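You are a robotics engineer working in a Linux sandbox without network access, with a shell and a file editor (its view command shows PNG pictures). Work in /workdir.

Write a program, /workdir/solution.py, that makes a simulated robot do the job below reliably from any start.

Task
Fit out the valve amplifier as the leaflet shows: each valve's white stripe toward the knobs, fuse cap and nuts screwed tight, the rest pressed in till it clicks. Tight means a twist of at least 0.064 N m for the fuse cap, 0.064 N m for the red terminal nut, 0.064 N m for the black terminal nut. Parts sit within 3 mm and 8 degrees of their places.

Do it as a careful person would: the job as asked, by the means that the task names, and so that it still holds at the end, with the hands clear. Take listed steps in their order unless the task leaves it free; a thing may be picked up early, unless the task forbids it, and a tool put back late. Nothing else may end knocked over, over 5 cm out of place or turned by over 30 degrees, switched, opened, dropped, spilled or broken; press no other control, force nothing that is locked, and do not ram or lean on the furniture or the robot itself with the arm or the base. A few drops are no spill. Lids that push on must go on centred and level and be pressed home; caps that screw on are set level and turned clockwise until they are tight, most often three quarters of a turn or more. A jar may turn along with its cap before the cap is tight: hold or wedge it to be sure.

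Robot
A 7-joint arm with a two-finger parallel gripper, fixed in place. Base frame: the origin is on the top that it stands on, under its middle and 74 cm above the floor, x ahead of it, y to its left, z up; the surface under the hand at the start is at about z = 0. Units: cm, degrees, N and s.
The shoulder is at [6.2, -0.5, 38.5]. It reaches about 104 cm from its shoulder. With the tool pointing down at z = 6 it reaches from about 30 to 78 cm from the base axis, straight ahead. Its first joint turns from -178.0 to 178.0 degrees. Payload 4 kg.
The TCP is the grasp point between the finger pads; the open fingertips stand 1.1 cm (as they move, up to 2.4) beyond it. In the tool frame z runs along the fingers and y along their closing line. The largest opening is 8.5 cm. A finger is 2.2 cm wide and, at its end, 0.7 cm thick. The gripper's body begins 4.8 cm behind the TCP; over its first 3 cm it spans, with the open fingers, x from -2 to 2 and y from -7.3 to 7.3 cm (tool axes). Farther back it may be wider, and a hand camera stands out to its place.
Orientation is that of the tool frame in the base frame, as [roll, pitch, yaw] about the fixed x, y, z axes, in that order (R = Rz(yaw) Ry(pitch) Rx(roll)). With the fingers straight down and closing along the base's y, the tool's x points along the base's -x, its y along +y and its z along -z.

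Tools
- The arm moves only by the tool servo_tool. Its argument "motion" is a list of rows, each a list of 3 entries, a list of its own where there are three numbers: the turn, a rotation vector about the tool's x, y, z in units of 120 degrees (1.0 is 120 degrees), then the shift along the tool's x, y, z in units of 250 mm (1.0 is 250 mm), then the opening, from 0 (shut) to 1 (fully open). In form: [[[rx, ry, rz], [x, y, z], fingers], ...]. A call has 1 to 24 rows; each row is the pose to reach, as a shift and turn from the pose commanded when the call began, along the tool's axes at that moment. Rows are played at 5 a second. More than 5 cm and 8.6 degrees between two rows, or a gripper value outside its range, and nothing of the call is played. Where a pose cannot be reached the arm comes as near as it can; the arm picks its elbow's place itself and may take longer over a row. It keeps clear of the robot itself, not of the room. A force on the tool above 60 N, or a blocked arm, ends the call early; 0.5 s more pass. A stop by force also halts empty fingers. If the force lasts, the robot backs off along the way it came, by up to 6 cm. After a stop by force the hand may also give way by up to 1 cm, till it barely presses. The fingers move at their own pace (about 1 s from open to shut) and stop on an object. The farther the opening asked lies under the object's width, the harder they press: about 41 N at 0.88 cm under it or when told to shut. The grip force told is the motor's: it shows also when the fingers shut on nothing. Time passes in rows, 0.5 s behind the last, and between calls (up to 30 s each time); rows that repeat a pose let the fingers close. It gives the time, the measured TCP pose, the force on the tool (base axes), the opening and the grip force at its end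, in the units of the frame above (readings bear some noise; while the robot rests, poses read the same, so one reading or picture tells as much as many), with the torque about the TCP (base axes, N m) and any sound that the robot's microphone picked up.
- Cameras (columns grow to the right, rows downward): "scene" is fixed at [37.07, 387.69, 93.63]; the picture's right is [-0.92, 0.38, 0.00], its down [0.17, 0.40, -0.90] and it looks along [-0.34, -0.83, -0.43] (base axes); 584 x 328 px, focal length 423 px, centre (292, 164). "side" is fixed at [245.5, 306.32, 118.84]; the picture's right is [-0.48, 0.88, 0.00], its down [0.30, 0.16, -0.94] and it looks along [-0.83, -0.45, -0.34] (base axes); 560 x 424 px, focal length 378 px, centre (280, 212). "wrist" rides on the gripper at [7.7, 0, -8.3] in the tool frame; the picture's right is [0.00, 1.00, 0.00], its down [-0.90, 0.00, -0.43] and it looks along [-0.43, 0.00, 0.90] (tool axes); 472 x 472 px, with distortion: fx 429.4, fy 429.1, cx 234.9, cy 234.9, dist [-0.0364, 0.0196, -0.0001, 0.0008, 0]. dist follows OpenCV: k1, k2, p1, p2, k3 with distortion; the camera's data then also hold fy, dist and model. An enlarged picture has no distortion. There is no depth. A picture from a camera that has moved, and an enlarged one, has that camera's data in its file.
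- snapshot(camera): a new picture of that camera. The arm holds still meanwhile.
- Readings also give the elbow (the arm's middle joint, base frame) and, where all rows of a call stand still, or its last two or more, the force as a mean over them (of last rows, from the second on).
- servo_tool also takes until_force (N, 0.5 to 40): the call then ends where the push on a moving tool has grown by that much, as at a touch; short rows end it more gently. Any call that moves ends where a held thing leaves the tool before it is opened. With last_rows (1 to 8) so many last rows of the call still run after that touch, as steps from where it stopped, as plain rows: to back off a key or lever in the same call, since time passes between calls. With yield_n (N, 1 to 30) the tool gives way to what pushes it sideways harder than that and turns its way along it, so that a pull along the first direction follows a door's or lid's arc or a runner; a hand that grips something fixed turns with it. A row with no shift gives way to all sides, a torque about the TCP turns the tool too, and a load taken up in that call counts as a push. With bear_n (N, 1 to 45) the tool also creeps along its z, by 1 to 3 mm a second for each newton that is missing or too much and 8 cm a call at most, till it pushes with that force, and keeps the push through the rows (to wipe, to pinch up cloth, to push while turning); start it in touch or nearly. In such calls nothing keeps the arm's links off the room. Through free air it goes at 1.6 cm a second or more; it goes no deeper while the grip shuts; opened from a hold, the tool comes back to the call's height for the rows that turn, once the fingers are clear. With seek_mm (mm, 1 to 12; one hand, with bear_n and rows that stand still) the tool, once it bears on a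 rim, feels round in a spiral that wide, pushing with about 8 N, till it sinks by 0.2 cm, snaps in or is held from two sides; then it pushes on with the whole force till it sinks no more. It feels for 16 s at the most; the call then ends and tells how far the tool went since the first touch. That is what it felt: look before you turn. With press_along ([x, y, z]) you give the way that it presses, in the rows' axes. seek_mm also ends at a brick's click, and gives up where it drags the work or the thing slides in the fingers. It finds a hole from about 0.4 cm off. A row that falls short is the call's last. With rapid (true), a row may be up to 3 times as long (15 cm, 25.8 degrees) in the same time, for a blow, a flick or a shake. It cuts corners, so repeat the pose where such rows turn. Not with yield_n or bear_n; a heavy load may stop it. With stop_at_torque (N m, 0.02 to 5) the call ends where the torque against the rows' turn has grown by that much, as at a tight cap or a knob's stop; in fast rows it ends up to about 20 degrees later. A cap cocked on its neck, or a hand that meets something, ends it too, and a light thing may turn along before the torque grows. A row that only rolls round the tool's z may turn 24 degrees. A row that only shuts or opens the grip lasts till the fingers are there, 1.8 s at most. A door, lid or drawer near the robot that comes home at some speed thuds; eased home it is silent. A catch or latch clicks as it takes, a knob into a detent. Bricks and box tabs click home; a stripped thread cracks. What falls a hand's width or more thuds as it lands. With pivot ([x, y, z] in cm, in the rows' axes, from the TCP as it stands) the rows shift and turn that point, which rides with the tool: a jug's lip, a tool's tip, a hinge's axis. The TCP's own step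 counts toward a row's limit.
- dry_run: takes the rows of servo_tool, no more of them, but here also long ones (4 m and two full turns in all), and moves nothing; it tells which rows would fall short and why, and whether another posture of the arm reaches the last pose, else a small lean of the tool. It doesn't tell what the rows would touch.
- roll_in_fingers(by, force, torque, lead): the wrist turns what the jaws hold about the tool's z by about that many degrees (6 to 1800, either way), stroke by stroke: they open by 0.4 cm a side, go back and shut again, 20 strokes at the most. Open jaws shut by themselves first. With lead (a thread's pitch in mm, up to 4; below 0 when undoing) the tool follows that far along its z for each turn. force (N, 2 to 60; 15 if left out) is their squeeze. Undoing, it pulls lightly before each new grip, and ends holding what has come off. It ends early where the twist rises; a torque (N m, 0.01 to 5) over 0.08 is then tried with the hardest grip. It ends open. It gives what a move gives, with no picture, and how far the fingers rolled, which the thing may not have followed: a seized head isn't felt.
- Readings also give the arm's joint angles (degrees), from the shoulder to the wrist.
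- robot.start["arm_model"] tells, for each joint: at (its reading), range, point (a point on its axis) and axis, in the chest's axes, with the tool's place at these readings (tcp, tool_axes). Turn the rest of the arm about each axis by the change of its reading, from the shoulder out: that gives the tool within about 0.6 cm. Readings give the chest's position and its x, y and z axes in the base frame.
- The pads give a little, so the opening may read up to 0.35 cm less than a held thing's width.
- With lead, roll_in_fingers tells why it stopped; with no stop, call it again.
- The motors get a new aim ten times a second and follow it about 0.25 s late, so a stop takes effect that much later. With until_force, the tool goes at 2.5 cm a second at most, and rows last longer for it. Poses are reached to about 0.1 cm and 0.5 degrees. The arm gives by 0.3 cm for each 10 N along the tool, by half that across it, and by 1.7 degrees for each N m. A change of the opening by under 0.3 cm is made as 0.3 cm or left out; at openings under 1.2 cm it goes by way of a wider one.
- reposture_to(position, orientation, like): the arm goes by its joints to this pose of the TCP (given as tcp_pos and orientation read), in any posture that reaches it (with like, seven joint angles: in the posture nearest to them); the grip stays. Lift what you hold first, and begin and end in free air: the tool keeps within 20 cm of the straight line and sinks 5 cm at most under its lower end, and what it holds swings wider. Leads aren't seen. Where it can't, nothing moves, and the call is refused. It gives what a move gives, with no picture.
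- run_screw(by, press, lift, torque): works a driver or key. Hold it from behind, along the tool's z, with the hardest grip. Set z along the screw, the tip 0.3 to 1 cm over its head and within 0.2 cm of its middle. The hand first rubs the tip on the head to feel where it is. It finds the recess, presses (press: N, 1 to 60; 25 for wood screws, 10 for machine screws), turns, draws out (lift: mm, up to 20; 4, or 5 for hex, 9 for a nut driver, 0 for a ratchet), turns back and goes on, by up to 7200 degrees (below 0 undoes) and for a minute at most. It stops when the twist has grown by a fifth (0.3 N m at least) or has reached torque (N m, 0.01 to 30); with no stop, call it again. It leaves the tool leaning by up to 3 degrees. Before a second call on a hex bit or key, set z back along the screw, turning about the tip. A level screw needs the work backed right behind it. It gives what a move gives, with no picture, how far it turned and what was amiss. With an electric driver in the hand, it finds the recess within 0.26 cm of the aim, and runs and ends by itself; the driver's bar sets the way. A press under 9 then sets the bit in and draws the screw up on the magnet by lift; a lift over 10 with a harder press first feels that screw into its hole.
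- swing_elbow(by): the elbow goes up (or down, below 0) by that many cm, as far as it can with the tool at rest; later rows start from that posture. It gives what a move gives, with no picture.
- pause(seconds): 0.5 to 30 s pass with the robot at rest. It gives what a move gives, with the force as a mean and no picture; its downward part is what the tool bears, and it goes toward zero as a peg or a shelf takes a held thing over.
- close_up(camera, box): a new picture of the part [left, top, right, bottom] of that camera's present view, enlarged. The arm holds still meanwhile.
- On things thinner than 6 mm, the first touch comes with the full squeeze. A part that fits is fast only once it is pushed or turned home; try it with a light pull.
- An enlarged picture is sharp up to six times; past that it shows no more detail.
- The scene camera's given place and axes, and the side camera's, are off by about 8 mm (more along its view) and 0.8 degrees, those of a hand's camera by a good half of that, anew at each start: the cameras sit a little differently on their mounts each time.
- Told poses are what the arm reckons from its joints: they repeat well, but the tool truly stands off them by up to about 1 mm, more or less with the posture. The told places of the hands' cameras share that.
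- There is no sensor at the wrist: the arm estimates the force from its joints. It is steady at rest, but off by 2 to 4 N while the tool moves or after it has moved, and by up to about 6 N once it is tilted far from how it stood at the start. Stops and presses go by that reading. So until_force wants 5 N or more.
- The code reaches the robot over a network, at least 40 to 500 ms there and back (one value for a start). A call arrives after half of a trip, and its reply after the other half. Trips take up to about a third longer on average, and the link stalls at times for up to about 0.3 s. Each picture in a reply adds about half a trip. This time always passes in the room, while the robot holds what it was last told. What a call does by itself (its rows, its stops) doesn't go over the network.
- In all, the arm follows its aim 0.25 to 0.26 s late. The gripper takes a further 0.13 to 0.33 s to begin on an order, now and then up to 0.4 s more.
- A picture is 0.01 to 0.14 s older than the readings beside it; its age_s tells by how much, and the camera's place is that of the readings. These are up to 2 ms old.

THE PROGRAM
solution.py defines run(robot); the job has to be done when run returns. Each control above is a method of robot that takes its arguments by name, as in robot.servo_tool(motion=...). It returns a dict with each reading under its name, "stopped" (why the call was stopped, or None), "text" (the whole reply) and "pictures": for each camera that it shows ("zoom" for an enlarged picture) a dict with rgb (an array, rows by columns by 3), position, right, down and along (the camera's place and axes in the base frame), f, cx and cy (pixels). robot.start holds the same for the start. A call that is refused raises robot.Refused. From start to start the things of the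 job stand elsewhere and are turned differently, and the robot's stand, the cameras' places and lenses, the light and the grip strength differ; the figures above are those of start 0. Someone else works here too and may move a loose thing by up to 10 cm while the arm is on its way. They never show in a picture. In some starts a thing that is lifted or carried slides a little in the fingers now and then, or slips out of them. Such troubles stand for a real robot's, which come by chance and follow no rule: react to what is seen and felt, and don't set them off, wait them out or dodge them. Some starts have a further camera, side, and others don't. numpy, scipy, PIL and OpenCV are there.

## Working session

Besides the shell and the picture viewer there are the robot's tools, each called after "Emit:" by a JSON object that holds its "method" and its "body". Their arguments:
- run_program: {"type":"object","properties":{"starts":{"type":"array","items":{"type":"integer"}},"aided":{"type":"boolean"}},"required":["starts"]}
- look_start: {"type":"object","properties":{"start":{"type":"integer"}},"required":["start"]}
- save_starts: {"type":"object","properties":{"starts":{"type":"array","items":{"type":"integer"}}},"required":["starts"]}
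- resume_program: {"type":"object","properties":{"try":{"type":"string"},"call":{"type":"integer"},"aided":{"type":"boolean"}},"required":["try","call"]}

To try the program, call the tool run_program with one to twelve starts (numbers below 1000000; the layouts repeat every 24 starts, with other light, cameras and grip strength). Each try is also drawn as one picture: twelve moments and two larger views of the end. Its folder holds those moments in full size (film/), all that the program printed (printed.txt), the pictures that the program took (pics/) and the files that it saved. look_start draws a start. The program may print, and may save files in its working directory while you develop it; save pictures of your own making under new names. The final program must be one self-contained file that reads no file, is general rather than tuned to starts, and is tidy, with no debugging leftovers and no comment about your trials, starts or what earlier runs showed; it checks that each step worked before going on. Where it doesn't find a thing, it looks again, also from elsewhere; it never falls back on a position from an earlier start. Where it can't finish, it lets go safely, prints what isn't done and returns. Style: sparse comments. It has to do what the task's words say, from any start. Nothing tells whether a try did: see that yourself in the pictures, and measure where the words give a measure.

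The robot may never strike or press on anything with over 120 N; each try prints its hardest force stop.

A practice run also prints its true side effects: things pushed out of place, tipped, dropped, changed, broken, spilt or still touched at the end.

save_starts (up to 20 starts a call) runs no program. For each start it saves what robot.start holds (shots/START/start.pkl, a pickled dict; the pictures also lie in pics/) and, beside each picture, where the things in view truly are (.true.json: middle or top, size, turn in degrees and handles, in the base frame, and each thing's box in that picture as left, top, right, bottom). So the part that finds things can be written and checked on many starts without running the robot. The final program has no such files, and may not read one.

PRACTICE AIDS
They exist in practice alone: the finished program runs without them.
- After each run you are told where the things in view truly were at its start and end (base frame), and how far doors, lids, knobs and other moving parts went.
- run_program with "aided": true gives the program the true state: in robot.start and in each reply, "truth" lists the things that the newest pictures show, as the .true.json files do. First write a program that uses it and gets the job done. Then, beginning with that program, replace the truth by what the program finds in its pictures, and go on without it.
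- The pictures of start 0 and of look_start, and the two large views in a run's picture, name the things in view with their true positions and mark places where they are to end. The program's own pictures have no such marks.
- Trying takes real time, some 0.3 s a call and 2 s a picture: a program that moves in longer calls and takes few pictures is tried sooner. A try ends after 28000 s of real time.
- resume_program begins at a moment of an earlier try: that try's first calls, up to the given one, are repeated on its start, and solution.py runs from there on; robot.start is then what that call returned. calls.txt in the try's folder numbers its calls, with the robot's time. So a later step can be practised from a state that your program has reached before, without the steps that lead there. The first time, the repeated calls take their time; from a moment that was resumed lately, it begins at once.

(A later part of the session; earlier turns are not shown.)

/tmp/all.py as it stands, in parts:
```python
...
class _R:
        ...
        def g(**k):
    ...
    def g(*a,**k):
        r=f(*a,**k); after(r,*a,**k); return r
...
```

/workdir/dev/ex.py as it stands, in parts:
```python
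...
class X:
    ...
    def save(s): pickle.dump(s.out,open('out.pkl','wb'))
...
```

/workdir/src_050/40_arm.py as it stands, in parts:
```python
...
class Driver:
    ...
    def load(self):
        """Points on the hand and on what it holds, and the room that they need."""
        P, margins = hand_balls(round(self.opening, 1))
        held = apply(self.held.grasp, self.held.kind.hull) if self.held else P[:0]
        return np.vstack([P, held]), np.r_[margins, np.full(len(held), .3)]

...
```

Emit:
{"method": "run_program", "body": {"starts": [474071,446927,855432,572050,302904,99955,172490,189366,161821,63921]}}

```text
start 474071: the program ran to its end; ended at 3228 s after 1678 calls; force stops 0; side effects: none; picture: runs/051_start474071/film.png
truly, at the start (base frame, cm): fuse middle [52.0, 1.6, 1.6], turned -140.0 degrees; small valve middle [27.3, 15.3, 1.4], turned -111.0 degrees; small valve middle [47.8, 21.4, 1.4], turned 170.0 degrees; valve shield middle [46.6, 8.9, 2.1], turned 43.0 degrees; valve shield middle [39.3, 27.0, 2.1], turned -115.0 degrees; medium valve middle [70.7, 15.9, 1.8], turned 33.0 degrees; large valve middle [75.6, 6.2, 2.2], turned 104.0 degrees; large valve middle [67.3, 4.6, 6.3], turned -49.0 degrees; orange knob middle [59.0, 23.6, 0.8], turned -135.0 degrees; valve holder middle [59.6, 3.2, 0.8], turned -140.0 degrees; switch tip middle [63.2, 19.4, 0.9], turned -135.0 degrees; amplifier chassis middle [31.8, -12.0, 5.3], turned -135.0 degrees; black knob middle [63.1, 27.7, 0.8], turned -135.0 degrees; thumb wheel middle [68.2, 14.5, 0.4], turned -135.0 degrees; cap nut middle [67.3, 23.5, 0.8], turned -135.0 degrees; black knob middle [61.2, 33.6, 0.8], turned -135.0 degrees
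truly, at the end (base frame, cm): transformer cover middle [45.0, -7.5, 8.5], turned 45.0 degrees; transformer cover middle [27.4, -25.2, 8.5], turned 46.0 degrees; capacitor middle [39.0, -13.6, 8.7], turned -23.0 degrees; capacitor middle [33.4, -19.2, 8.7], turned -61.0 degrees; fuse cap middle [36.9, 2.7, 8.3], turned -69.0 degrees; red terminal nut middle [20.6, -13.6, 7.1], turned 25.0 degrees; black terminal nut middle [17.3, -17.0, 7.1], turned 90.0 degrees; lamp lens middle [33.5, -0.7, 6.7], turned 174.0 degrees; large knob middle [29.3, -4.9, 6.7], turned -89.0 degrees; small knob middle [24.9, -9.3, 6.7], turned -91.0 degrees; small valve middle [22.2, -21.1, 10.1], turned -135.0 degrees; small valve middle [40.9, -2.4, 10.1], turned -135.0 degrees; valve shield middle [40.9, -2.4, 10.5], turned 90.0 degrees; valve shield middle [22.2, -21.1, 10.5], turned -49.0 degrees; medium valve middle [31.5, -11.7, 10.9], turned -135.0 degrees; large valve middle [36.2, -7.1, 11.8], turned -135.0 degrees

start 446927: the program ran to its end; ended at 2733 s after 1180 calls; force stops 0; side effects: none; picture: runs/051_start446927/film.png
truly, at the start (base frame, cm): fuse middle [52.0, 1.6, 1.6], turned -140.0 degrees; transformer cover middle [16.3, -44.9, 2.9], turned -149.0 degrees; lamp lens middle [49.6, -12.7, 0.8], turned -157.0 degrees; valve shield middle [46.6, 8.9, 2.1], turned 43.0 degrees; valve shield middle [39.3, 27.0, 2.1], turned -115.0 degrees; medium valve middle [70.7, 15.9, 1.8], turned 33.0 degrees; large valve middle [75.6, 6.2, 2.2], turned 104.0 degrees; large valve middle [67.3, 4.6, 6.3], turned -49.0 degrees; valve holder middle [59.6, 3.2, 0.8], turned -140.0 degrees; leaflet middle [51.2, -31.4, 13.3], turned -135.0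 degrees; amplifier chassis middle [31.8, -12.0, 5.3], turned -135.0 degrees; thumb wheel middle [72.6, 10.2, 0.4], turned -135.0 degrees; thumb wheel middle [68.2, 14.5, 0.4], turned -135.0 degrees; switch tip middle [63.2, 19.4, 0.9], turned -135.0 degrees; tailpiece middle [74.4, 16.5, 0.6], turned -136.0 degrees
truly, at the end (base frame, cm): transformer cover middle [45.0, -7.6, 8.5], turned -135.0 degrees; transformer cover middle [27.4, -25.2, 8.5], turned 45.0 degrees; capacitor middle [39.0, -13.6, 8.7], turned 67.0 degrees; capacitor middle [33.4, -19.2, 8.7], turned 30.0 degrees; fuse cap middle [36.9, 2.7, 8.3], turned -172.0 degrees; red terminal nut middle [20.6, -13.6, 7.1], turned 132.0 degrees; black terminal nut middle [17.3, -17.0, 7.1], turned 122.0 degrees; lamp lens middle [33.5, -0.7, 6.7], turned -45.0 degrees; small knob middle [17.2, -27.4, 0.9], turned 179.0 degrees; small valve middle [27.3, 15.3, 1.4], turned -111.0 degrees; valve shield middle [46.6, 8.9, 2.1], turned 43.0 degrees; valve shield middle [39.3, 27.0, 2.1], turned -115.0 degrees; medium valve middle [70.7, 15.9, 1.8], turned 33.0 degrees; large valve middle [75.6, 6.2, 2.2], turned 104.0 degrees; large valve middle [67.3, 4.6, 6.3], turned -49.0 degrees; amplifier chassis middle [31.8, -12.0, 5.3], turned -135.0 degrees
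Stopped: no large knob is in sight.
Not done: large knob, small knob, small valve, small valve, valve shield, valve shield, medium valve, large valve, large valve

start 855432: the program ran to its end; ended at 4592 s after 2159 calls; force stops 0; side effects: none; picture: runs/051_start855432/film.png
truly, at the start (base frame, cm): transformer cover middle [25.6, -44.2, 2.9], turned -113.0 degrees; small knob middle [27.4, -29.0, 0.9], turned 25.0 degrees; valve shield middle [19.7, 8.4, 2.1], turned 17.0 degrees; valve shield middle [35.9, 18.4, 2.1], turned 38.0 degrees; medium valve middle [49.9, -6.9, 1.8], turned -84.0 degrees; large valve middle [65.5, 12.7, 5.9], turned 139.0 degrees; large valve middle [51.8, 19.7, 2.0], turned -84.0 degrees; leaflet middle [47.6, -27.8, 13.3], turned -135.0 degrees; amplifier chassis middle [28.3, -8.5, 5.3], turned -135.0 degrees
truly, at the end (base frame, cm): transformer cover middle [23.8, -21.7, 8.5], turned -135.0 degrees; transformer cover middle [41.5, -4.0, 8.5], turned 45.0 degrees; capacitor middle [35.5, -10.0, 8.7], turned -15.0 degrees; capacitor middle [29.8, -15.7, 8.7], turned -38.0 degrees; fuse cap middle [33.4, 6.2, 8.3], turned 33.0 degrees; red terminal nut middle [17.1, -10.0, 7.1], turned -154.0 degrees; black terminal nut middle [13.7, -13.4, 7.1], turned 170.0 degrees; lamp lens middle [30.0, 2.8, 6.7], turned 33.0 degrees; large knob middle [25.8, -1.3, 6.7], turned 149.0 degrees; small knob middle [21.3, -5.8, 6.7], turned 99.0 degrees; small valve middle [37.3, 1.1, 10.1], turned -135.0 degrees; small valve middle [18.6, -17.5, 10.1], turned -135.0 degrees; valve shield middle [18.6, -17.5, 10.5], turned -34.0 degrees; valve shield middle [37.3, 1.1, 10.5], turned 92.0 degrees;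 medium valve middle [28.0, -8.2, 10.9], turned -135.0 degrees; large valve middle [23.3, -12.9, 11.8], turned -135.0 degrees

start 572050: the program ran to its end; ended at 3711 s after 1978 calls; force stops 0; side effects: none; picture: runs/051_start572050/film.png
truly, at the start (base frame, cm): fuse middle [29.4, 42.2, 1.6], turned -90.0 degrees; transformer cover middle [38.3, -3.1, 2.9], turned 12.0 degrees; lamp lens middle [22.7, 52.5, 0.8], turned -178.0 degrees; small valve middle [23.0, 41.9, 1.4], turned -29.0 degrees; small valve middle [4.8, 30.5, 1.4], turned -44.0 degrees; valve shield middle [13.1, 44.0, 2.1], turned -114.0 degrees; valve shield middle [47.5, 49.9, 2.1], turned 40.0 degrees; medium valve middle [49.6, 60.4, 1.8], turned 79.0 degrees; large valve middle [6.2, 61.3, 2.0], turned 144.0 degrees; large valve middle [39.7, 33.6, 2.0], turned -3.0 degrees; orange knob middle [20.0, 63.4, 0.8], turned -90.0 degrees; black knob middle [14.5, 72.0, 0.8], turned -90.0 degrees; black knob middle [20.0, 69.2, 0.8], turned -90.0 degrees; switch tip middle [26.0, 63.4, 0.9], turned -90.0 degrees; orange knob middle [20.0, 75.0, 0.8], turned -90.0 degrees; cap nut middle [26.0, 69.2, 0.8], turned -90.0 degrees
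truly, at the end (base frame, cm): transformer cover middle [32.2, 31.5, 8.5], turned 90.0 degrees; transformer cover middle [32.2, 6.5, 8.5], turned 90.0 degrees; capacitor middle [32.2, 23.0, 8.7], turned 106.0 degrees; capacitor middle [32.2, 15.0, 8.7], turned -93.0 degrees; fuse cap middle [19.2, 33.0, 8.3], turned -25.0 degrees; red terminal nut middle [19.2, 10.0, 7.1], turned -70.0 degrees; black terminal nut middle [19.2, 5.2, 7.1], turned -143.0 degrees; lamp lens middle [19.2, 28.2, 6.7], turned 32.0 degrees; large knob middle [19.2, 22.3, 6.7], turned 54.0 degrees; small knob middle [19.2, 16.0, 6.7], turned -92.0 degrees; small valve middle [25.5, 5.8, 10.1], turned -90.0 degrees; small valve middle [25.6, 32.2, 10.1], turned -90.0 degrees; valve shield middle [25.6, 32.2, 10.5], turned -75.0 degrees; valve shield middle [25.6, 5.8, 10.5], turned 11.0 degrees; medium valve middle [25.6, 19.0, 10.9], turned -91.0 degrees; large valve middle [25.6, 12.4, 11.8], turned -90.0 degrees

start 302904: the program ran to its end; ended at 4360 s after 1992 calls; force stops 0; side effects: none; picture: runs/051_start302904/film.png
truly, at the start (base frame, cm): fuse middle [47.1, 5.5, 1.6], turned -135.0 degrees; transformer cover middle [15.4, -35.3, 2.9], turned -49.0 degrees; small valve middle [62.5, 18.8, 1.4], turned -2.0 degrees; small valve middle [73.5, 5.9, 1.4], turned -126.0 degrees; valve shield middle [19.7, 8.4, 2.1], turned 17.0 degrees; valve shield middle [35.9, 18.4, 2.1], turned 38.0 degrees; medium valve middle [49.9, -6.9, 1.8], turned -84.0 degrees; large valve middle [65.5, 12.7, 5.9], turned 139.0 degrees; large valve middle [51.8, 19.7, 2.0], turned -84.0 degrees; valve holder middle [54.5, 7.8, 0.8], turned -135.0 degrees; switch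 tip middle [59.7, 22.9, 0.9], turned -135.0 degrees; orange knob middle [55.4, 27.1, 0.8], turned -135.0 degrees; thumb wheel middle [64.7, 18.0, 0.4], turned -135.0 degrees; amplifier chassis middle [28.3, -8.5, 5.3], turned -135.0 degrees; cap nut middle [63.8, 27.0, 0.8], turned -135.0 degrees; black knob middle [59.5, 31.2, 0.8], turned -135.0 degrees
truly, at the end (base frame, cm): transformer cover middle [23.8, -21.7, 8.5], turned -135.0 degrees; transformer cover middle [41.5, -4.0, 8.5], turned 45.0 degrees; capacitor middle [35.5, -10.0, 8.7], turned 60.0 degrees; capacitor middle [29.8, -15.7, 8.7], turned -40.0 degrees; fuse cap middle [33.4, 6.2, 8.3], turned 33.0 degrees; red terminal nut middle [17.1, -10.0, 7.1], turned -149.0 degrees; black terminal nut middle [13.7, -13.4, 7.1], turned 166.0 degrees; lamp lens middle [30.0, 2.8, 6.7], turned 33.0 degrees; large knob middle [25.8, -1.3, 6.7], turned 149.0 degrees; small knob middle [21.4, -5.8, 6.7], turned 99.0 degrees; small valve middle [37.3, 1.1, 10.1], turned -135.0 degrees; small valve middle [18.7, -17.5, 10.1], turned -135.0 degrees; valve shield middle [18.7, -17.5, 10.5], turned -60.0 degrees; valve shield middle [37.3, 1.1, 10.5], turned 88.0 degrees; medium valve middle [28.0, -8.2, 10.9], turned -135.0 degrees; large valve middle [32.7, -3.5, 11.8], turned -135.0 degrees

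start 99955: the program ran to its end; ended at 2928 s after 1492 calls; force stops 0; side effects: none; picture: runs/051_start99955/film.png
truly, at the start (base frame, cm): transformer cover middle [18.7, -40.5, 2.9], turned -47.0 degrees; small valve middle [45.9, 31.5, 1.4], turned 98.0 degrees; valve shield middle [83.0, -0.2, 2.1], turned -31.0 degrees; valve shield middle [55.6, 17.1, 2.1], turned 39.0 degrees; medium valve middle [69.6, -2.4, 1.8], turned -61.0 degrees; large valve middle [48.4, 11.6, 2.0], turned -133.0 degrees; large valve middle [59.3, 0.4, 6.3], turned -135.0 degrees; leaflet middle [52.5, -28.3, 13.3], turned -135.0 degrees; amplifier chassis middle [35.4, -8.5, 5.3], turned -135.0 degrees; valve holder middle [61.5, 7.8, 0.8], turned -135.0 degrees
truly, at the end (base frame, cm): transformer cover middle [30.9, -21.7, 8.5], turned 45.0 degrees; transformer cover middle [48.5, -4.0, 8.5], turned -135.0 degrees; capacitor middle [42.5, -10.0, 8.7], turned -120.0 degrees; capacitor middle [36.9, -15.7, 8.7], turned 75.0 degrees; fuse cap middle [40.4, 6.2, 8.3], turned 139.0 degrees; red terminal nut middle [24.2, -10.1, 7.1], turned 160.0 degrees; black terminal nut middle [20.8, -13.5, 7.1], turned 180.0 degrees; lamp lens middle [37.0, 2.8, 6.7], turned 2.0 degrees; large knob middle [32.8, -1.3, 6.7], turned 92.0 degrees; small knob middle [28.4, -5.8, 6.7], turned 49.0 degrees; small valve middle [44.4, 1.1, 10.1], turned -135.0 degrees; small valve middle [25.7, -17.5, 10.1], turned -135.0 degrees; valve shield middle [25.7, -17.5, 10.5], turned -30.0 degrees; valve shield middle [44.4, 1.1, 10.5], turned -75.0 degrees; medium valve middle [35.0, -8.2, 10.9], turned -135.0 degrees; large valve middle [39.7, -3.5, 11.8], turned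 -135.0 degrees

start 172490: the program ran to its end; ended at 3217 s after 1674 calls; force stops 0; side effects: none; picture: runs/051_start172490/film.png
truly, at the start (base frame, cm): transformer cover middle [29.1, -50.4, 2.9], turned -35.0 degrees; fuse cap middle [42.3, -20.1, 1.2], turned 110.0 degrees; small knob middle [48.7, -14.5, 0.9], turned 30.0 degrees; valve shield middle [72.0, -9.1, 2.1], turned -82.0 degrees; valve shield middle [31.2, 16.2, 2.1], turned -145.0 degrees; medium valve middle [50.3, 15.9, 1.8], turned 106.0 degrees; large valve middle [70.8, 6.8, 2.1], turned -162.0 degrees; large valve middle [55.7, -3.1, 6.3], turned -135.0 degrees; leaflet middle [51.2, -31.4, 13.3], turned -135.0 degrees; amplifier chassis middle [31.8, -12.0, 5.3], turned -135.0 degrees
truly, at the end (base frame, cm): transformer cover middle [45.0, -7.6, 8.5], turned 45.0 degrees; transformer cover middle [27.3, -25.2, 8.5], turned -136.0 degrees; capacitor middle [33.3, -19.2, 8.7], turned -30.0 degrees; capacitor middle [39.0, -13.6, 8.7], turned 60.0 degrees; fuse cap middle [36.9, 2.7, 8.3], turned -120.0 degrees; red terminal nut middle [20.6, -13.5, 7.1], turned -50.0 degrees; black terminal nut middle [17.2, -16.9, 7.1], turned -130.0 degrees; lamp lens middle [33.5, -0.7, 6.7], turned -55.0 degrees; large knob middle [29.3, -4.9, 6.7], turned -104.0 degrees; small knob middle [24.9, -9.3, 6.7], turned -45.0 degrees; small valve middle [22.2, -21.0, 10.1], turned -135.0 degrees; small valve middle [40.9, -2.4, 10.1], turned -135.0 degrees; valve shield middle [22.2, -21.0, 10.5], turned -15.0 degrees; valve shield middle [40.9, -2.4, 10.5], turned -15.0 degrees; medium valve middle [31.5, -11.7, 10.9], turned -135.0 degrees; large valve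 middle [36.2, -7.1, 11.8], turned -135.0 degrees

start 189366: the program ran to its end; ended at 3412 s after 1648 calls; force stops 0; side effects: none; picture: runs/051_start189366/film.png
truly, at the start (base frame, cm): transformer cover middle [21.7, -37.0, 2.9], turned -145.0 degrees; transformer cover middle [25.2, -48.2, 2.9], turned -126.0 degrees; lamp lens middle [66.1, -1.9, 0.8], turned -171.0 degrees; small valve middle [52.4, -9.5, 1.4], turned 117.0 degrees; small valve middle [70.5, -11.7, 1.4], turned -122.0 degrees; valve shield middle [47.6, 15.9, 2.1], turned -68.0 degrees; valve shield middle [41.3, 29.9, 2.1], turned 73.0 degrees; medium valve middle [75.9, 6.5, 1.8], turned 166.0 degrees; large valve middle [66.2, 13.0, 2.0], turned -141.0 degrees; large valve middle [32.9, 16.5, 2.0], turned 40.0 degrees; leaflet middle [51.2, -31.4, 13.3], turned -135.0 degrees; amplifier chassis middle [31.8, -12.0, 5.3], turned -135.0 degrees; valve holder middle [58.0, 4.2, 0.8], turned -135.0 degrees
truly, at the end (base frame, cm): transformer cover middle [45.1, -7.6, 8.5], turned -135.0 degrees; transformer cover middle [27.3, -25.2, 8.5], turned 45.0 degrees; capacitor middle [39.0, -13.6, 8.7], turned -94.0 degrees; capacitor middle [33.4, -19.2, 8.7], turned -15.0 degrees; fuse cap middle [36.9, 2.7, 8.3], turned -172.0 degrees; red terminal nut middle [20.6, -13.5, 7.1], turned 44.0 degrees; black terminal nut middle [17.2, -16.9, 7.1], turned 82.0 degrees; lamp lens middle [33.5, -0.7, 6.7], turned 38.0 degrees; large knob middle [29.4, -4.9, 6.7], turned 148.0 degrees; small knob middle [24.9, -9.3, 6.7], turned 69.0 degrees; small valve middle [40.9, -2.4, 10.1], turned -135.0 degrees; small valve middle [22.2, -21.0, 10.1], turned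 -135.0 degrees; valve shield middle [40.9, -2.4, 10.5], turned -79.0 degrees; valve shield middle [22.2, -21.0, 10.5], turned -108.0 degrees; medium valve middle [31.5, -11.7, 10.9], turned -135.0 degrees; large valve middle [36.2, -7.1, 11.8], turned -135.0 degrees

start 161821: the program ran to its end; ended at 3473 s after 1819 calls; force stops 0; side effects: none; picture: runs/051_start161821/film.png
truly, at the start (base frame, cm): transformer cover middle [57.8, -9.0, 2.9], turned -80.0 degrees; transformer cover middle [35.4, -15.0, 2.9], turned 71.0 degrees; capacitor middle [46.8, -17.3, 1.8], turned 130.0 degrees; capacitor middle [41.2, -3.3, 1.8], turned -155.0 degrees; fuse cap middle [25.7, -2.7, 1.2], turned 142.0 degrees; red terminal nut middle [47.6, -10.3, 0.9], turned 2.0 degrees; large knob middle [19.4, -5.8, 0.9], turned 123.0 degrees; small knob middle [45.0, 17.4, 0.9], turned 56.0 degrees; small valve middle [40.4, 59.9, 1.4], turned -92.0 degrees; small valve middle [52.8, 62.6, 1.4], turned -86.0 degrees; valve shield middle [11.7, 32.1, 2.1], turned -165.0 degrees; valve shield middle [6.9, 53.1, 2.1], turned -167.0 degrees; medium valve middle [24.3, 49.1, 1.8], turned 43.0 degrees; large valve middle [50.5, 43.8, 2.0], turned 96.0 degrees; large valve middle [51.2, 51.4, 2.0], turned 101.0 degrees; leaflet middle [58.4, 19.0, 13.3], turned -90.0 degrees
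truly, at the end (base frame, cm): transformer cover middle [37.2, 6.5, 8.5], turned -90.0 degrees; transformer cover middle [37.2, 31.5, 8.5], turned 90.0 degrees; capacitor middle [37.2, 23.0, 8.7], turned -38.0 degrees; capacitor middle [37.2, 15.0, 8.7], turned 83.0 degrees; fuse cap middle [24.2, 33.0, 8.3], turned -124.0 degrees; red terminal nut middle [24.2, 10.0, 7.1], turned 21.0 degrees; black terminal nut middle [24.2, 5.2, 7.1], turned -167.0 degrees; lamp lens middle [24.2, 28.2, 6.7], turned 160.0 degrees; large knob middle [24.2, 22.3, 6.7], turned 123.0 degrees; small knob middle [24.2, 16.0, 6.7], turned 117.0 degrees; small valve middle [30.6, 5.8, 10.1], turned -90.0 degrees; small valve middle [30.6, 32.2, 10.1], turned -90.0 degrees; valve shield middle [30.6, 32.2, 10.5], turned -105.0 degrees; valve shield middle [30.6, 5.8, 10.5], turned 30.0 degrees; medium valve middle [30.6, 19.0, 10.9], turned -91.0 degrees; large valve middle [30.6, 25.6, 11.8], turned -90.0 degrees

start 63921: the program ran to its end; ended at 3536 s after 1866 calls; force stops 0; side effects: none; picture: runs/051_start63921/film.png
truly, at the start (base frame, cm): fuse middle [50.6, 2.0, 1.6], turned -135.0 degrees; transformer cover middle [10.6, -45.2, 2.9], turned -134.0 degrees; small valve middle [47.7, 7.9, 1.4], turned 124.0 degrees; small valve middle [61.7, 17.9, 1.4], turned 62.0 degrees; valve shield middle [72.5, -4.5, 2.1], turned 149.0 degrees; valve shield middle [39.4, 12.8, 2.1], turned -64.0 degrees; medium valve middle [70.4, 9.0, 1.8], turned 14.0 degrees; large valve middle [31.1, 24.6, 2.0], turned 49.0 degrees; large valve middle [19.9, 11.2, 2.0], turned -25.0 degrees; leaflet middle [51.2, -31.4, 13.3], turned -135.0 degrees; valve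 holder middle [58.0, 4.2, 0.8], turned -135.0 degrees; amplifier chassis middle [31.8, -12.0, 5.3], turned -135.0 degrees; thumb wheel middle [72.5, 10.3, 0.4], turned -135.0 degrees; thumb wheel middle [68.1, 14.6, 0.4], turned -136.0 degrees
truly, at the end (base frame, cm): transformer cover middle [45.0, -7.6, 8.5], turned 45.0 degrees; transformer cover middle [27.3, -25.2, 8.5], turned 45.0 degrees; capacitor middle [33.4, -19.2, 8.7], turned -12.0 degrees; capacitor middle [39.0, -13.6, 8.7], turned 24.0 degrees; fuse cap middle [36.9, 2.7, 8.3], turned 1.0 degrees; red terminal nut middle [20.6, -13.5, 7.1], turned -2.0 degrees; black terminal nut middle [17.2, -16.9, 7.1], turned -79.0 degrees; lamp lens middle [33.5, -0.7, 6.7], turned -90.0 degrees; large knob middle [29.3, -4.9, 6.7], turned -104.0 degrees; small knob middle [24.9, -9.3, 6.7], turned -27.0 degrees; small valve middle [40.9, -2.4, 10.1], turned -135.0 degrees; small valve middle [22.2, -21.0, 10.1], turned -136.0 degrees; valve shield middle [22.2, -21.0, 10.5], turned -90.0 degrees; valve shield middle [40.9, -2.4, 10.5], turned -80.0 degrees; medium valve middle [31.5, -11.7, 10.9], turned -135.0 degrees; large valve middle [26.9, -16.4, 11.8], turned -135.0 degrees
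```

```bash
cd /workdir; wc -c runs/051_*/printed.txt; python - <<'P'
from PIL import Image, ImageDraw
import glob
ds=sorted(glob.glob('runs/051_*'))
S=Image.new('RGB',(4*400,3*400))
for k,d in enumerate(ds):
    im=Image.open(d+'/film.png').convert('RGB').crop((760,600,1160,1000))
    ImageDraw.Draw(im).text((4,4),d.split('start')[1],fill='white')
    S.paste(im,(k%4*400,k//4*400))
S.save('pics/ends051.png')
P
ls runs/051_start446927/film | head -20; head -5 runs/051_start446927/calls.txt; cat dev/spot.py
```

```text
  0 runs/051_start161821/printed.txt
  0 runs/051_start172490/printed.txt
  0 runs/051_start189366/printed.txt
  0 runs/051_start302904/printed.txt
163 runs/051_start446927/printed.txt
  0 runs/051_start474071/printed.txt
  0 runs/051_start572050/printed.txt
  0 runs/051_start63921/printed.txt
  0 runs/051_start855432/printed.txt
  0 runs/051_start99955/printed.txt
163 total
00_0s.png
01_90s.png
02_183s.png
03_269s.png
04_429s.png
05_660s.png
06_1004s.png
07_1309s.png
08_1613s.png
09_1886s.png
10_2326s.png
11_2733s.png
1 1.5 s servo_tool
2 2.6 s servo_tool
3 6.0 s reposture_to
4 6.3 s close_up
5 10.7 s reposture_to
import sys,glob,json,numpy as np,cv2
# usage: spot.py run x y span n...   bench patch as seen in these pictures
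d=glob.glob('/workdir/runs/'+sys.argv[1])[0]; x,y,s=map(float,sys.argv[2:5]); ims=[]
g=np.linspace(-s/2,s/2,260); P=np.stack(np.broadcast_arrays(x-g[:,None],y-g[None],.5),-1)
for n in sys.argv[5:]:
    f=d+'/pics/%03d_zoom'%int(n); j=json.load(open(f+'.json')); v=P-j['position']; z=np.maximum(v@j['along'],.1)
    im=cv2.remap(cv2.imread(f+'.png'),np.float32(v@j['right']/z*j['f']+j['cx']),np.float32(v@j['down']/z*j['f']+j['cy']),1)
    cv2.putText(im,n,(3,15),0,.5,(0,255,0),2); ims.append(im)
while len(ims)%5: ims.append(0*ims[0])
cv2.imwrite('/workdir/pics/t.png',np.vstack([np.hstack(ims[i:i+5]) for i in range(0,len(ims),5)]))
```

View /workdir/pics/ends051.png

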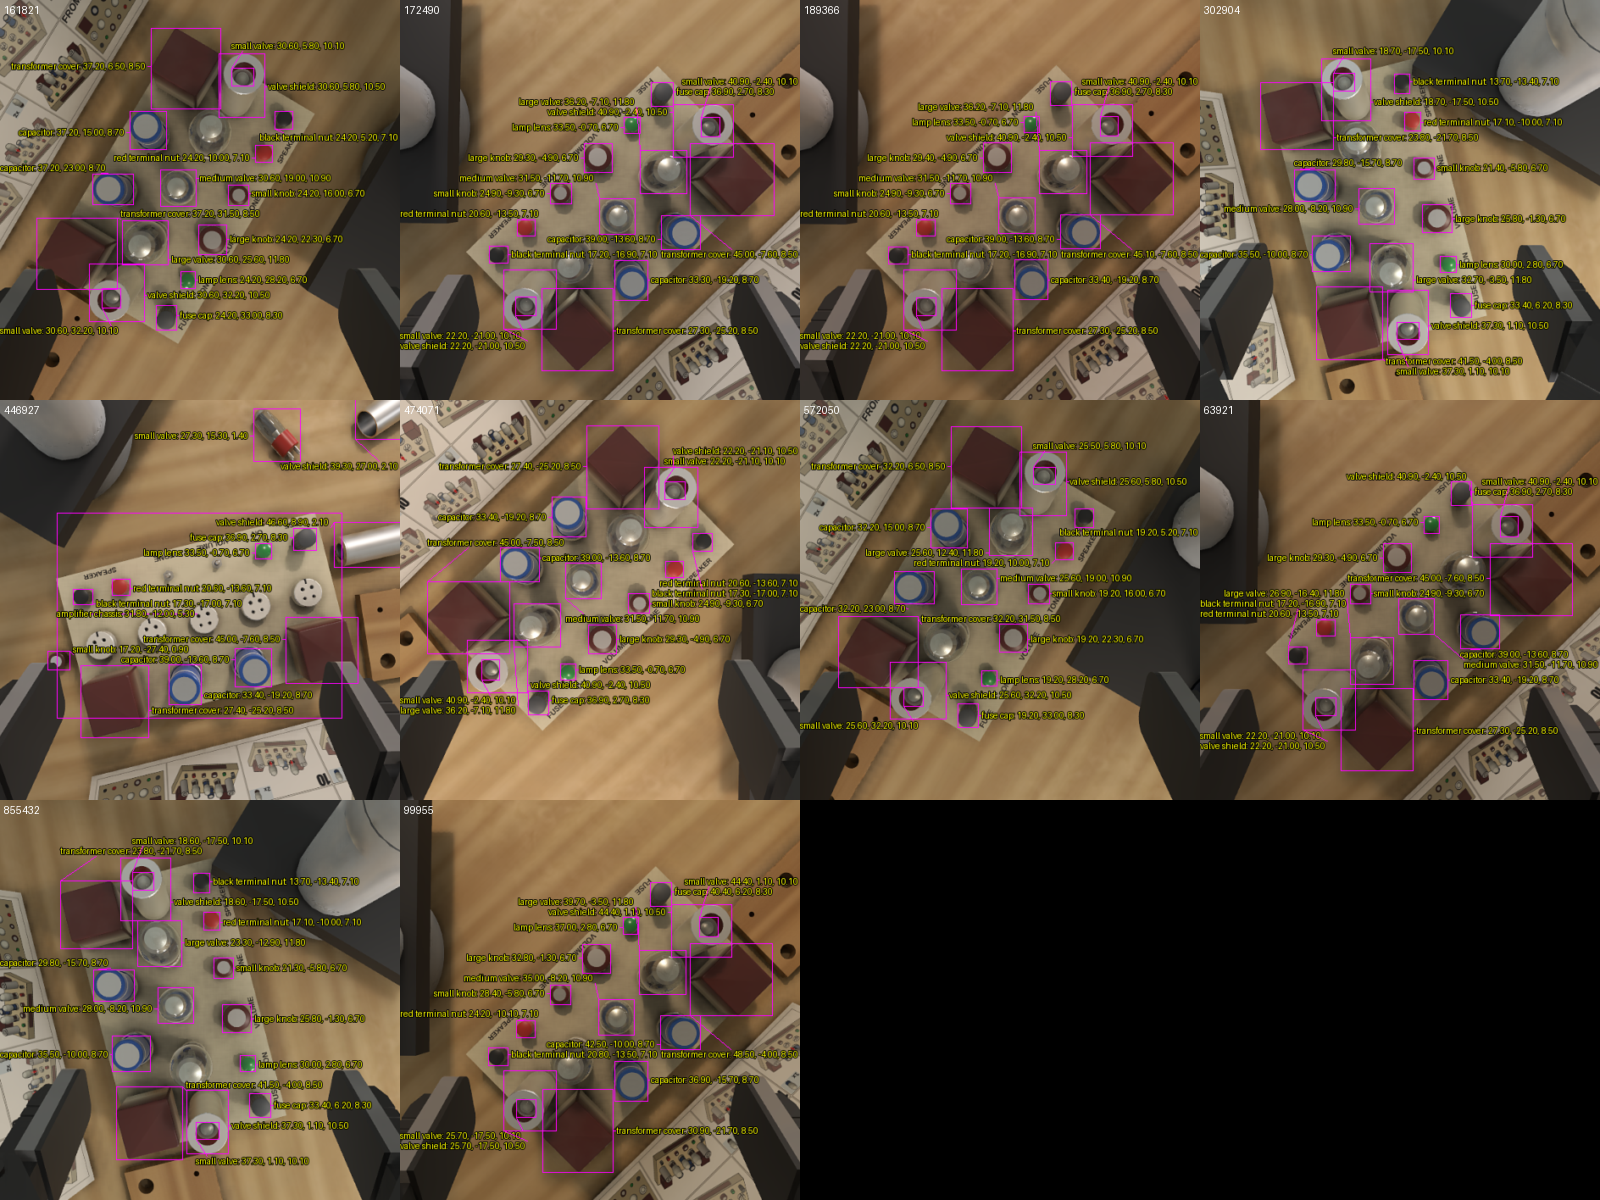

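```bash
cd /workdir; d=runs/051_start446927; ls $d/pics | wc -l; ls $d/pics | tail -3; grep -rh "large knob" shots/23/*/*.true.json shots/23/*.true.json 2>/dev/null | head -2; ls shots | tr '\n' ' '; cat dev/off.py; awk '{print $4}' $d/calls.txt | sort | uniq -c; cat $d/pics/$(ls $d/pics | grep json | tail -1)
```

```text
394
981_zoom.png
982_zoom.json
982_zoom.png
0 1 10 11 12 13 14 15 16 17 18 19 2 3 4 5 6 7 8 9 import glob,pickle,sys,time,os
for f in sorted(glob.glob('/workdir/src/*.py')): exec(compile(open(f).read(),f,'exec'))
np.set_printoptions(precision=2,suppress=True,linewidth=170)
RUN={int(d.split('start')[1]):d for d in glob.glob('/workdir/runs/018_*')+glob.glob('/workdir/runs/019_*')+glob.glob('/workdir/runs/020_*')}
def load(n,cal=True):
    d=pickle.load(open(RUN[n]+'/data.pkl','rb')); m=np.zeros(6)
    if cal: d['amp'],m=pickle.load(open('/workdir/dev/cal.pkl','rb'))[n]
    d['mount']=m
    T=[]
    for t in d['truth']:
        if not any(u['name']==t['name'] and norm(np.subtract(u['centre'],t['centre']))<1 for u in T): T.append(t)
    d['truth']=T
    return d
def sheet(ims,n,f='/workdir/pics/t.png'):
    ims=[np.ascontiguousarray(np.clip(i,0,255).astype('u1')) for i in ims]
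    while len(ims)%n: ims.append(0*ims[0])
    cv2.imwrite(f,np.vstack([np.hstack(ims[i:i+n]) for i in range(0,len(ims),n)])[...,::-1])
KINDS=list(dict.fromkeys(k for k,_ in STEPS)); K={k.name:k for k in KINDS}
class Run:
    def __init__(s,r):
        s.dir=glob.glob('/workdir/runs/%s*'%r)[0]; s.d=pickle.load(open(s.dir+'/data.pkl','rb')); s.shots=s.d['shots']; x=s.shots[0]; p=x['pic']
        s.d.setdefault('camera',inv(x['tool'])@frame(p['position'],Rotation.from_matrix(np.array([p['right'],p['down'],p['along']]).T).as_matrix()))
        s.arm=Arm(s.d['start'])
    def view(s,k):
        x=s.shots[k]; p=dict(x['pic']); p['rgb']=cv2.imdecode(p['rgb'],1)
        class D: told=x.get('told',x['tool']); q=x['q']; opening=x['opening']; tool=s.arm.corrected(told,q[None],s.d.get('offsets',0))[0]; camera=s.d['camera']@twist(s.d['mount'])
        return View(p,D)
    def world(s,k):
        d=s.d; w=World(); w.furnish(d['amp']); w.fence(43.3,38.3); w.wood=d['wood']; w.leaflet.pose=d['leaflet']; w.explored=True
        w.holder=None if d['holder'] is None else Body(HOLDER,d['holder'])
        for a,T,seat in s.shots[k]['parts']:
            w.parts.append(Part(K[a],T)); w.parts[-1].seat=seat
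        return w
    def drive(s,k):
        class R: start=dict(s.d['start'],pictures=pickle.load(open('/workdir/shots/0/start.pkl','rb'))['pictures'])
        d=Driver(R,s.world(k)); d.q,d.tool,d.opening=s.shots[k]['q'],s.shots[k]['tool'],s.shots[k]['opening']; d.told=s.shots[k].get('told',d.tool); d.told_camera=s.d['camera']; d.adjust(s.d['mount'],s.d.get('offsets',np.zeros(7)),[]); return d
    def show(s,ks,n=4,size=380,over=True,gain=1):
        ims=[]
        for k in ks:
            v=s.view(k); im=np.ascontiguousarray(cv2.resize(np.float32(v.rgb)*gain,(size,size))); x=s.shots[k]
            if over:
                for a,T in [(a,T) for a,T,_ in x['parts']]+([(x['held'][0],x['tool']@x['held'][1])] if x['held'] else []):
                    for p in outline(v,K[a].solids,T,[],.5)[1]: cv2.circle(im,tuple(np.int32(p*size/v.rgb.shape[0])),1,(255,255,0),-1)
            cv2.putText(im,str(k),(4,16),0,.55,(0,255,0),2); ims.append(im)
        sheet(ims,n)
import io,zlib
def ck(run,call=None):
    f=sorted(glob.glob('/workdir/runs/%s/ck*'%run)); f=f[-1] if call is None else [x for x in f if int(x[-4:])<=call][-1]
    class U(pickle.Unpickler):
        def persistent_load(s,p): return K[p[1]] if p[0]=='K' else None if p[0]=='R' else globals()[p[1]]
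    d=U(io.BytesIO(zlib.decompress(open(f,'rb').read()))).load()
    for p in d.world.parts: p.solids=p.kind.solids
    d.world.__dict__.setdefault('bench',d.world.fixed(d.world.cells+.3*EZ)>.3)
    for a,b in World().__dict__.items(): d.world.__dict__.setdefault(a,b)
    return d
def note_slip(*a): note_slip.last=a
def note_mouth(p,d,u): print("  mouth",np.array(d),u)
    194 close_up
      6 dry_run
    317 reposture_to
    663 servo_tool
{"position": [31.29, -4.53, 21.74], "right": [-0.8668, 0.4987, -0.0017], "down": [0.4941, 0.8593, 0.1324], "along": [0.0675, 0.1139, -0.9912], "f": 422.2, "cx": 235.2, "cy": 234.8, "age_s": 0.028}
```

```bash
cd /workdir; cat > dev/pl.py <<'P'
import sys,glob,json,numpy as np
# usage: pl.py run first last : where each picture looks
d=glob.glob('/workdir/runs/'+sys.argv[1])[0]; a,b=map(int,sys.argv[2:4]); out=[]
for f in sorted(glob.glob(d+'/pics/*_zoom.json'),key=lambda f:int(f.split('/')[-1].split('_')[0])):
    n=int(f.split('/')[-1].split('_')[0])
    if a<=n<=b:
        j=json.load(open(f)); p=np.array(j['position']); w=np.array(j['along'])
        r=w+np.array(j['right'])*(235.5-j['cx'])/j['f']+np.array(j['down'])*(235.5-j['cy'])/j['f']; g=p-r*(p[2]-1)/r[2]
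        out.append('%d(%.0f,%.0f h%.0f f%.0f)'%(n,g[0],g[1],p[2],j['f']))
print(' '.join(out))
P
python dev/pl.py 051_start446927 0 2000; ls runs | grep -E "start(23|47)$"
```

```text
5(33,3 h61 f422) 7(32,-12 h37 f422) 10(33,-13 h31 f422) 12(31,-10 h27 f422) 15(26,-16 h27 f422) 19(34,-10 h25 f422) 23(36,-11 h26 f422) 26(34,-7 h24 f422) 28(38,-23 h42 f422) 31(28,-47 h40 f422) 35(12,-38 h36 f422) 37(-2,-22 h36 f422) 40(17,-14 h36 f422) 42(25,6 h38 f422) 45(35,23 h40 f422) 47(53,32 h40 f422) 50(50,8 h38 f422) 52(70,20 h38 f422) 55(80,4 h40 f422) 57(67,-10 h40 f422) 60(50,-13 h32 f422) 62(64,3 h32 f422) 65(59,14 h29 f422) 67(41,18 h30 f422) 71(22,-47 h30 f422) 73(7,-29 h29 f422) 76(22,-39 h27 f590) 78(21,-39 h18 f589) 86(21,-39 h16 f658) 96(22,-38 h13 f550) 101(39,-13 h26 f550) 102(42,-10 h26 f422) 108(42,-10 h19 f550) 119(16,-45 h27 f590) 121(15,-45 h18 f589) 126(17,-45 h17 f678) 133(16,-45 h14 f554) 160(23,-28 h27 f554) 162(23,-29 h29 f554) 169(22,-30 h28 f600) 170(26,-27 h28 f422) 187(28,-56 h26 f589) 190(27,-56 h17 f590) 198(28,-56 h12 f633) 208(26,-55 h8 f545) 234(57,33 h17 f545) 244(52,36 h27 f591) 248(52,34 h18 f590) 253(51,36 h17 f672) 262(52,36 h13 f525) 267(52,36 h40 f422) 269(52,37 h27 f588) 271(53,35 h18 f591) 275(51,37 h17 f671) 280(52,37 h27 f591) 282(52,35 h18 f589) 284(52,37 h40 f422) 286(49,42 h27 f589) 288(50,40 h18 f589) 293(48,41 h17 f673) 302(49,42 h13 f527) 306(49,42 h40 f422) 309(49,42 h27 f587) 311(50,40 h18 f588) 315(48,41 h17 f670) 324(48,41 h14 f545) 336(35,-9 h23 f545) 337(37,-12 h23 f422) 355(9,-37 h26 f591) 357(9,-37 h17 f589) 362(9,-38 h12 f660) 368(9,-36 h8 f562) 379(56,34 h18 f562) 382(58,33 h20 f562) 388(56,34 h18 f574) 397(52,36 h27 f590) 402(52,34 h18 f590) 406(51,36 h17 f666) 415(52,37 h13 f521) 426(33,-14 h22 f521) 427(33,-17 h22 f422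) 445(52,2 h26 f591) 447(52,3 h17 f589) 454(52,1 h15 f870) 461(52,1 h13 f788) 472(40,-3 h23 f788) 473(38,0 h23 f422) 480(38,0 h26 f1072) 484(7,-17 h25 f591) 487(8,-16 h17 f590) 491(7,-16 h16 f987) 501(7,-16 h13 f819) 530(38,0 h24 f819) 531(36,5 h24 f422) 617(-7,-28 h25 f589) 621(-7,-29 h16 f590) 627(-7,-28 h10 f1003) 636(-7,-28 h9 f921) 652(13,-5 h18 f921) 653(17,-10 h18 f422) 788(26,-48 h25 f590) 791(26,-47 h16 f590) 795(26,-48 h15 f1047) 804(26,-48 h13 f903) 829(18,-20 h22 f903) 831(19,-20 h24 f903) 833(17,-16 h22 f422) 958(49,-13 h25 f589) 960(50,-13 h16 f589) 965(49,-13 h15 f1083) 971(49,-13 h13 f951) 981(35,1 h22 f951) 982(33,-2 h22 f422) 1008(-1,-26 h25 f591) 1010(-0,-26 h16 f590) 1017(-1,-26 h14 f1001) 1024(-1,-26 h12 f880) 1044(34,-50 h40 f422) 1047(38,-21 h42 f422) 1049(31,-46 h40 f422) 1051(12,-38 h36 f422) 1053(-1,-25 h36 f422) 1055(18,-17 h36 f422) 1057(22,3 h38 f422) 1059(39,22 h40 f422) 1061(53,33 h40 f422) 1063(47,6 h38 f422) 1065(71,19 h38 f422) 1067(78,6 h40 f422) 1069(66,-12 h40 f422) 1071(53,-15 h32 f422) 1073(65,7 h32 f422) 1075(56,16 h29 f422) 1077(39,21 h30 f422) 1080(18,-47 h30 f422) 1082(6,-28 h29 f422) 1085(17,-28 h25 f590) 1087(18,-28 h16 f589) 1089(37,-19 h40 f422) 1091(29,-48 h40 f422) 1093(15,-37 h36 f422) 1095(-3,-27 h36 f422) 1097(13,-15 h35 f422) 1099(25,8 h38 f422) 1102(36,24 h40 f422) 1104(53,34 h40 f422) 1106(47,7 h38 f422) 1108(65,20 h38 f422) 1110(75,4 h40 f422) 1112(68,-11 h40 f422) 1114(48,-16 h32 f422) 1116(67,5 h31 f422) 1118(62,16 h29 f422) 1120(42,18 h30 f422) 1123(27,-47 h30 f422) 1125(10,-30 h29 f422) 1127(9,-9 h14 f590) 1130(10,-9 h14 f589) 1132(9,11 h11 f590) 1135(9,11 h12 f589) 1137(6,18 h12 f589) 1140(6,18 h12 f591) 1148(-7,-11 h25 f888) 1155(-6,-12 h11 f589) 1160(-3,18 h11 f588) 1163(-3,17 h14 f588) 1166(38,-25 h42 f422)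 1168(28,-50 h40 f422) 1170(8,-38 h36 f422) 1172(-4,-20 h36 f422) 1174(21,-13 h36 f422) 1176(27,5 h38 f422) 1178(37,26 h40 f422) 1180(52,31 h40 f422) 1182(49,9 h38 f422) 1184(72,22 h38 f422) 1186(84,4 h40 f422) 1188(68,-10 h40 f422) 1190(51,-12 h32 f422) 1192(64,7 h32 f422) 1194(61,17 h29 f422) 1196(43,16 h30 f422) 1200(21,-43 h30 f422) 1202(7,-32 h29 f422) 1205(9,-9 h14 f590) 1208(10,-9 h14 f590) 1211(9,11 h11 f588) 1214(9,11 h12 f590) 1216(6,18 h12 f590) 1219(6,18 h12 f590) 1226(-6,-11 h25 f888) 1232(-6,-12 h11 f589) 1237(-3,18 h11 f590) 1241(-3,17 h14 f589)
045_start23
```

```bash
cd /workdir; d=runs/051_start446927; sed -n 1022,1045p $d/calls.txt | tr '\n' ';'; python - <<'P'
import cv2,numpy as np
d='/workdir/runs/051_start446927/pics/'
ims=[]
for n in (1008,1024,1044,1049,1080,1123,31,1047):
    im=cv2.imread(d+'%03d_zoom.png'%n); im=cv2.resize(im,(440,440)); cv2.putText(im,str(n),(4,18),0,.6,(0,255,0),2); ims.append(im)
cv2.imwrite('/workdir/pics/t.png',np.vstack([np.hstack(ims[:4]),np.hstack(ims[4:])]))
P
```

```text
1022 2290.3 s reposture_to;1023 2293.3 s reposture_to;1024 2293.6 s close_up;1025 2299.0 s reposture_to;1026 2299.3 s close_up;1027 2303.8 s reposture_to;1028 2304.1 s close_up;1029 2307.1 s reposture_to;1030 2307.3 s close_up;1031 2310.5 s reposture_to;1032 2310.8 s close_up;1033 2314.0 s reposture_to;1034 2314.2 s close_up;1035 2316.3 s reposture_to;1036 2316.5 s close_up;1037 2323.0 s reposture_to;1038 2323.3 s close_up;1039 2325.6 s reposture_to;1040 2325.8 s close_up;1041 2328.8 s reposture_to;1042 2329.0 s close_up;1043 2332.0 s reposture_to;1044 2332.2 s close_up;1045 2336.1 s reposture_to;
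```

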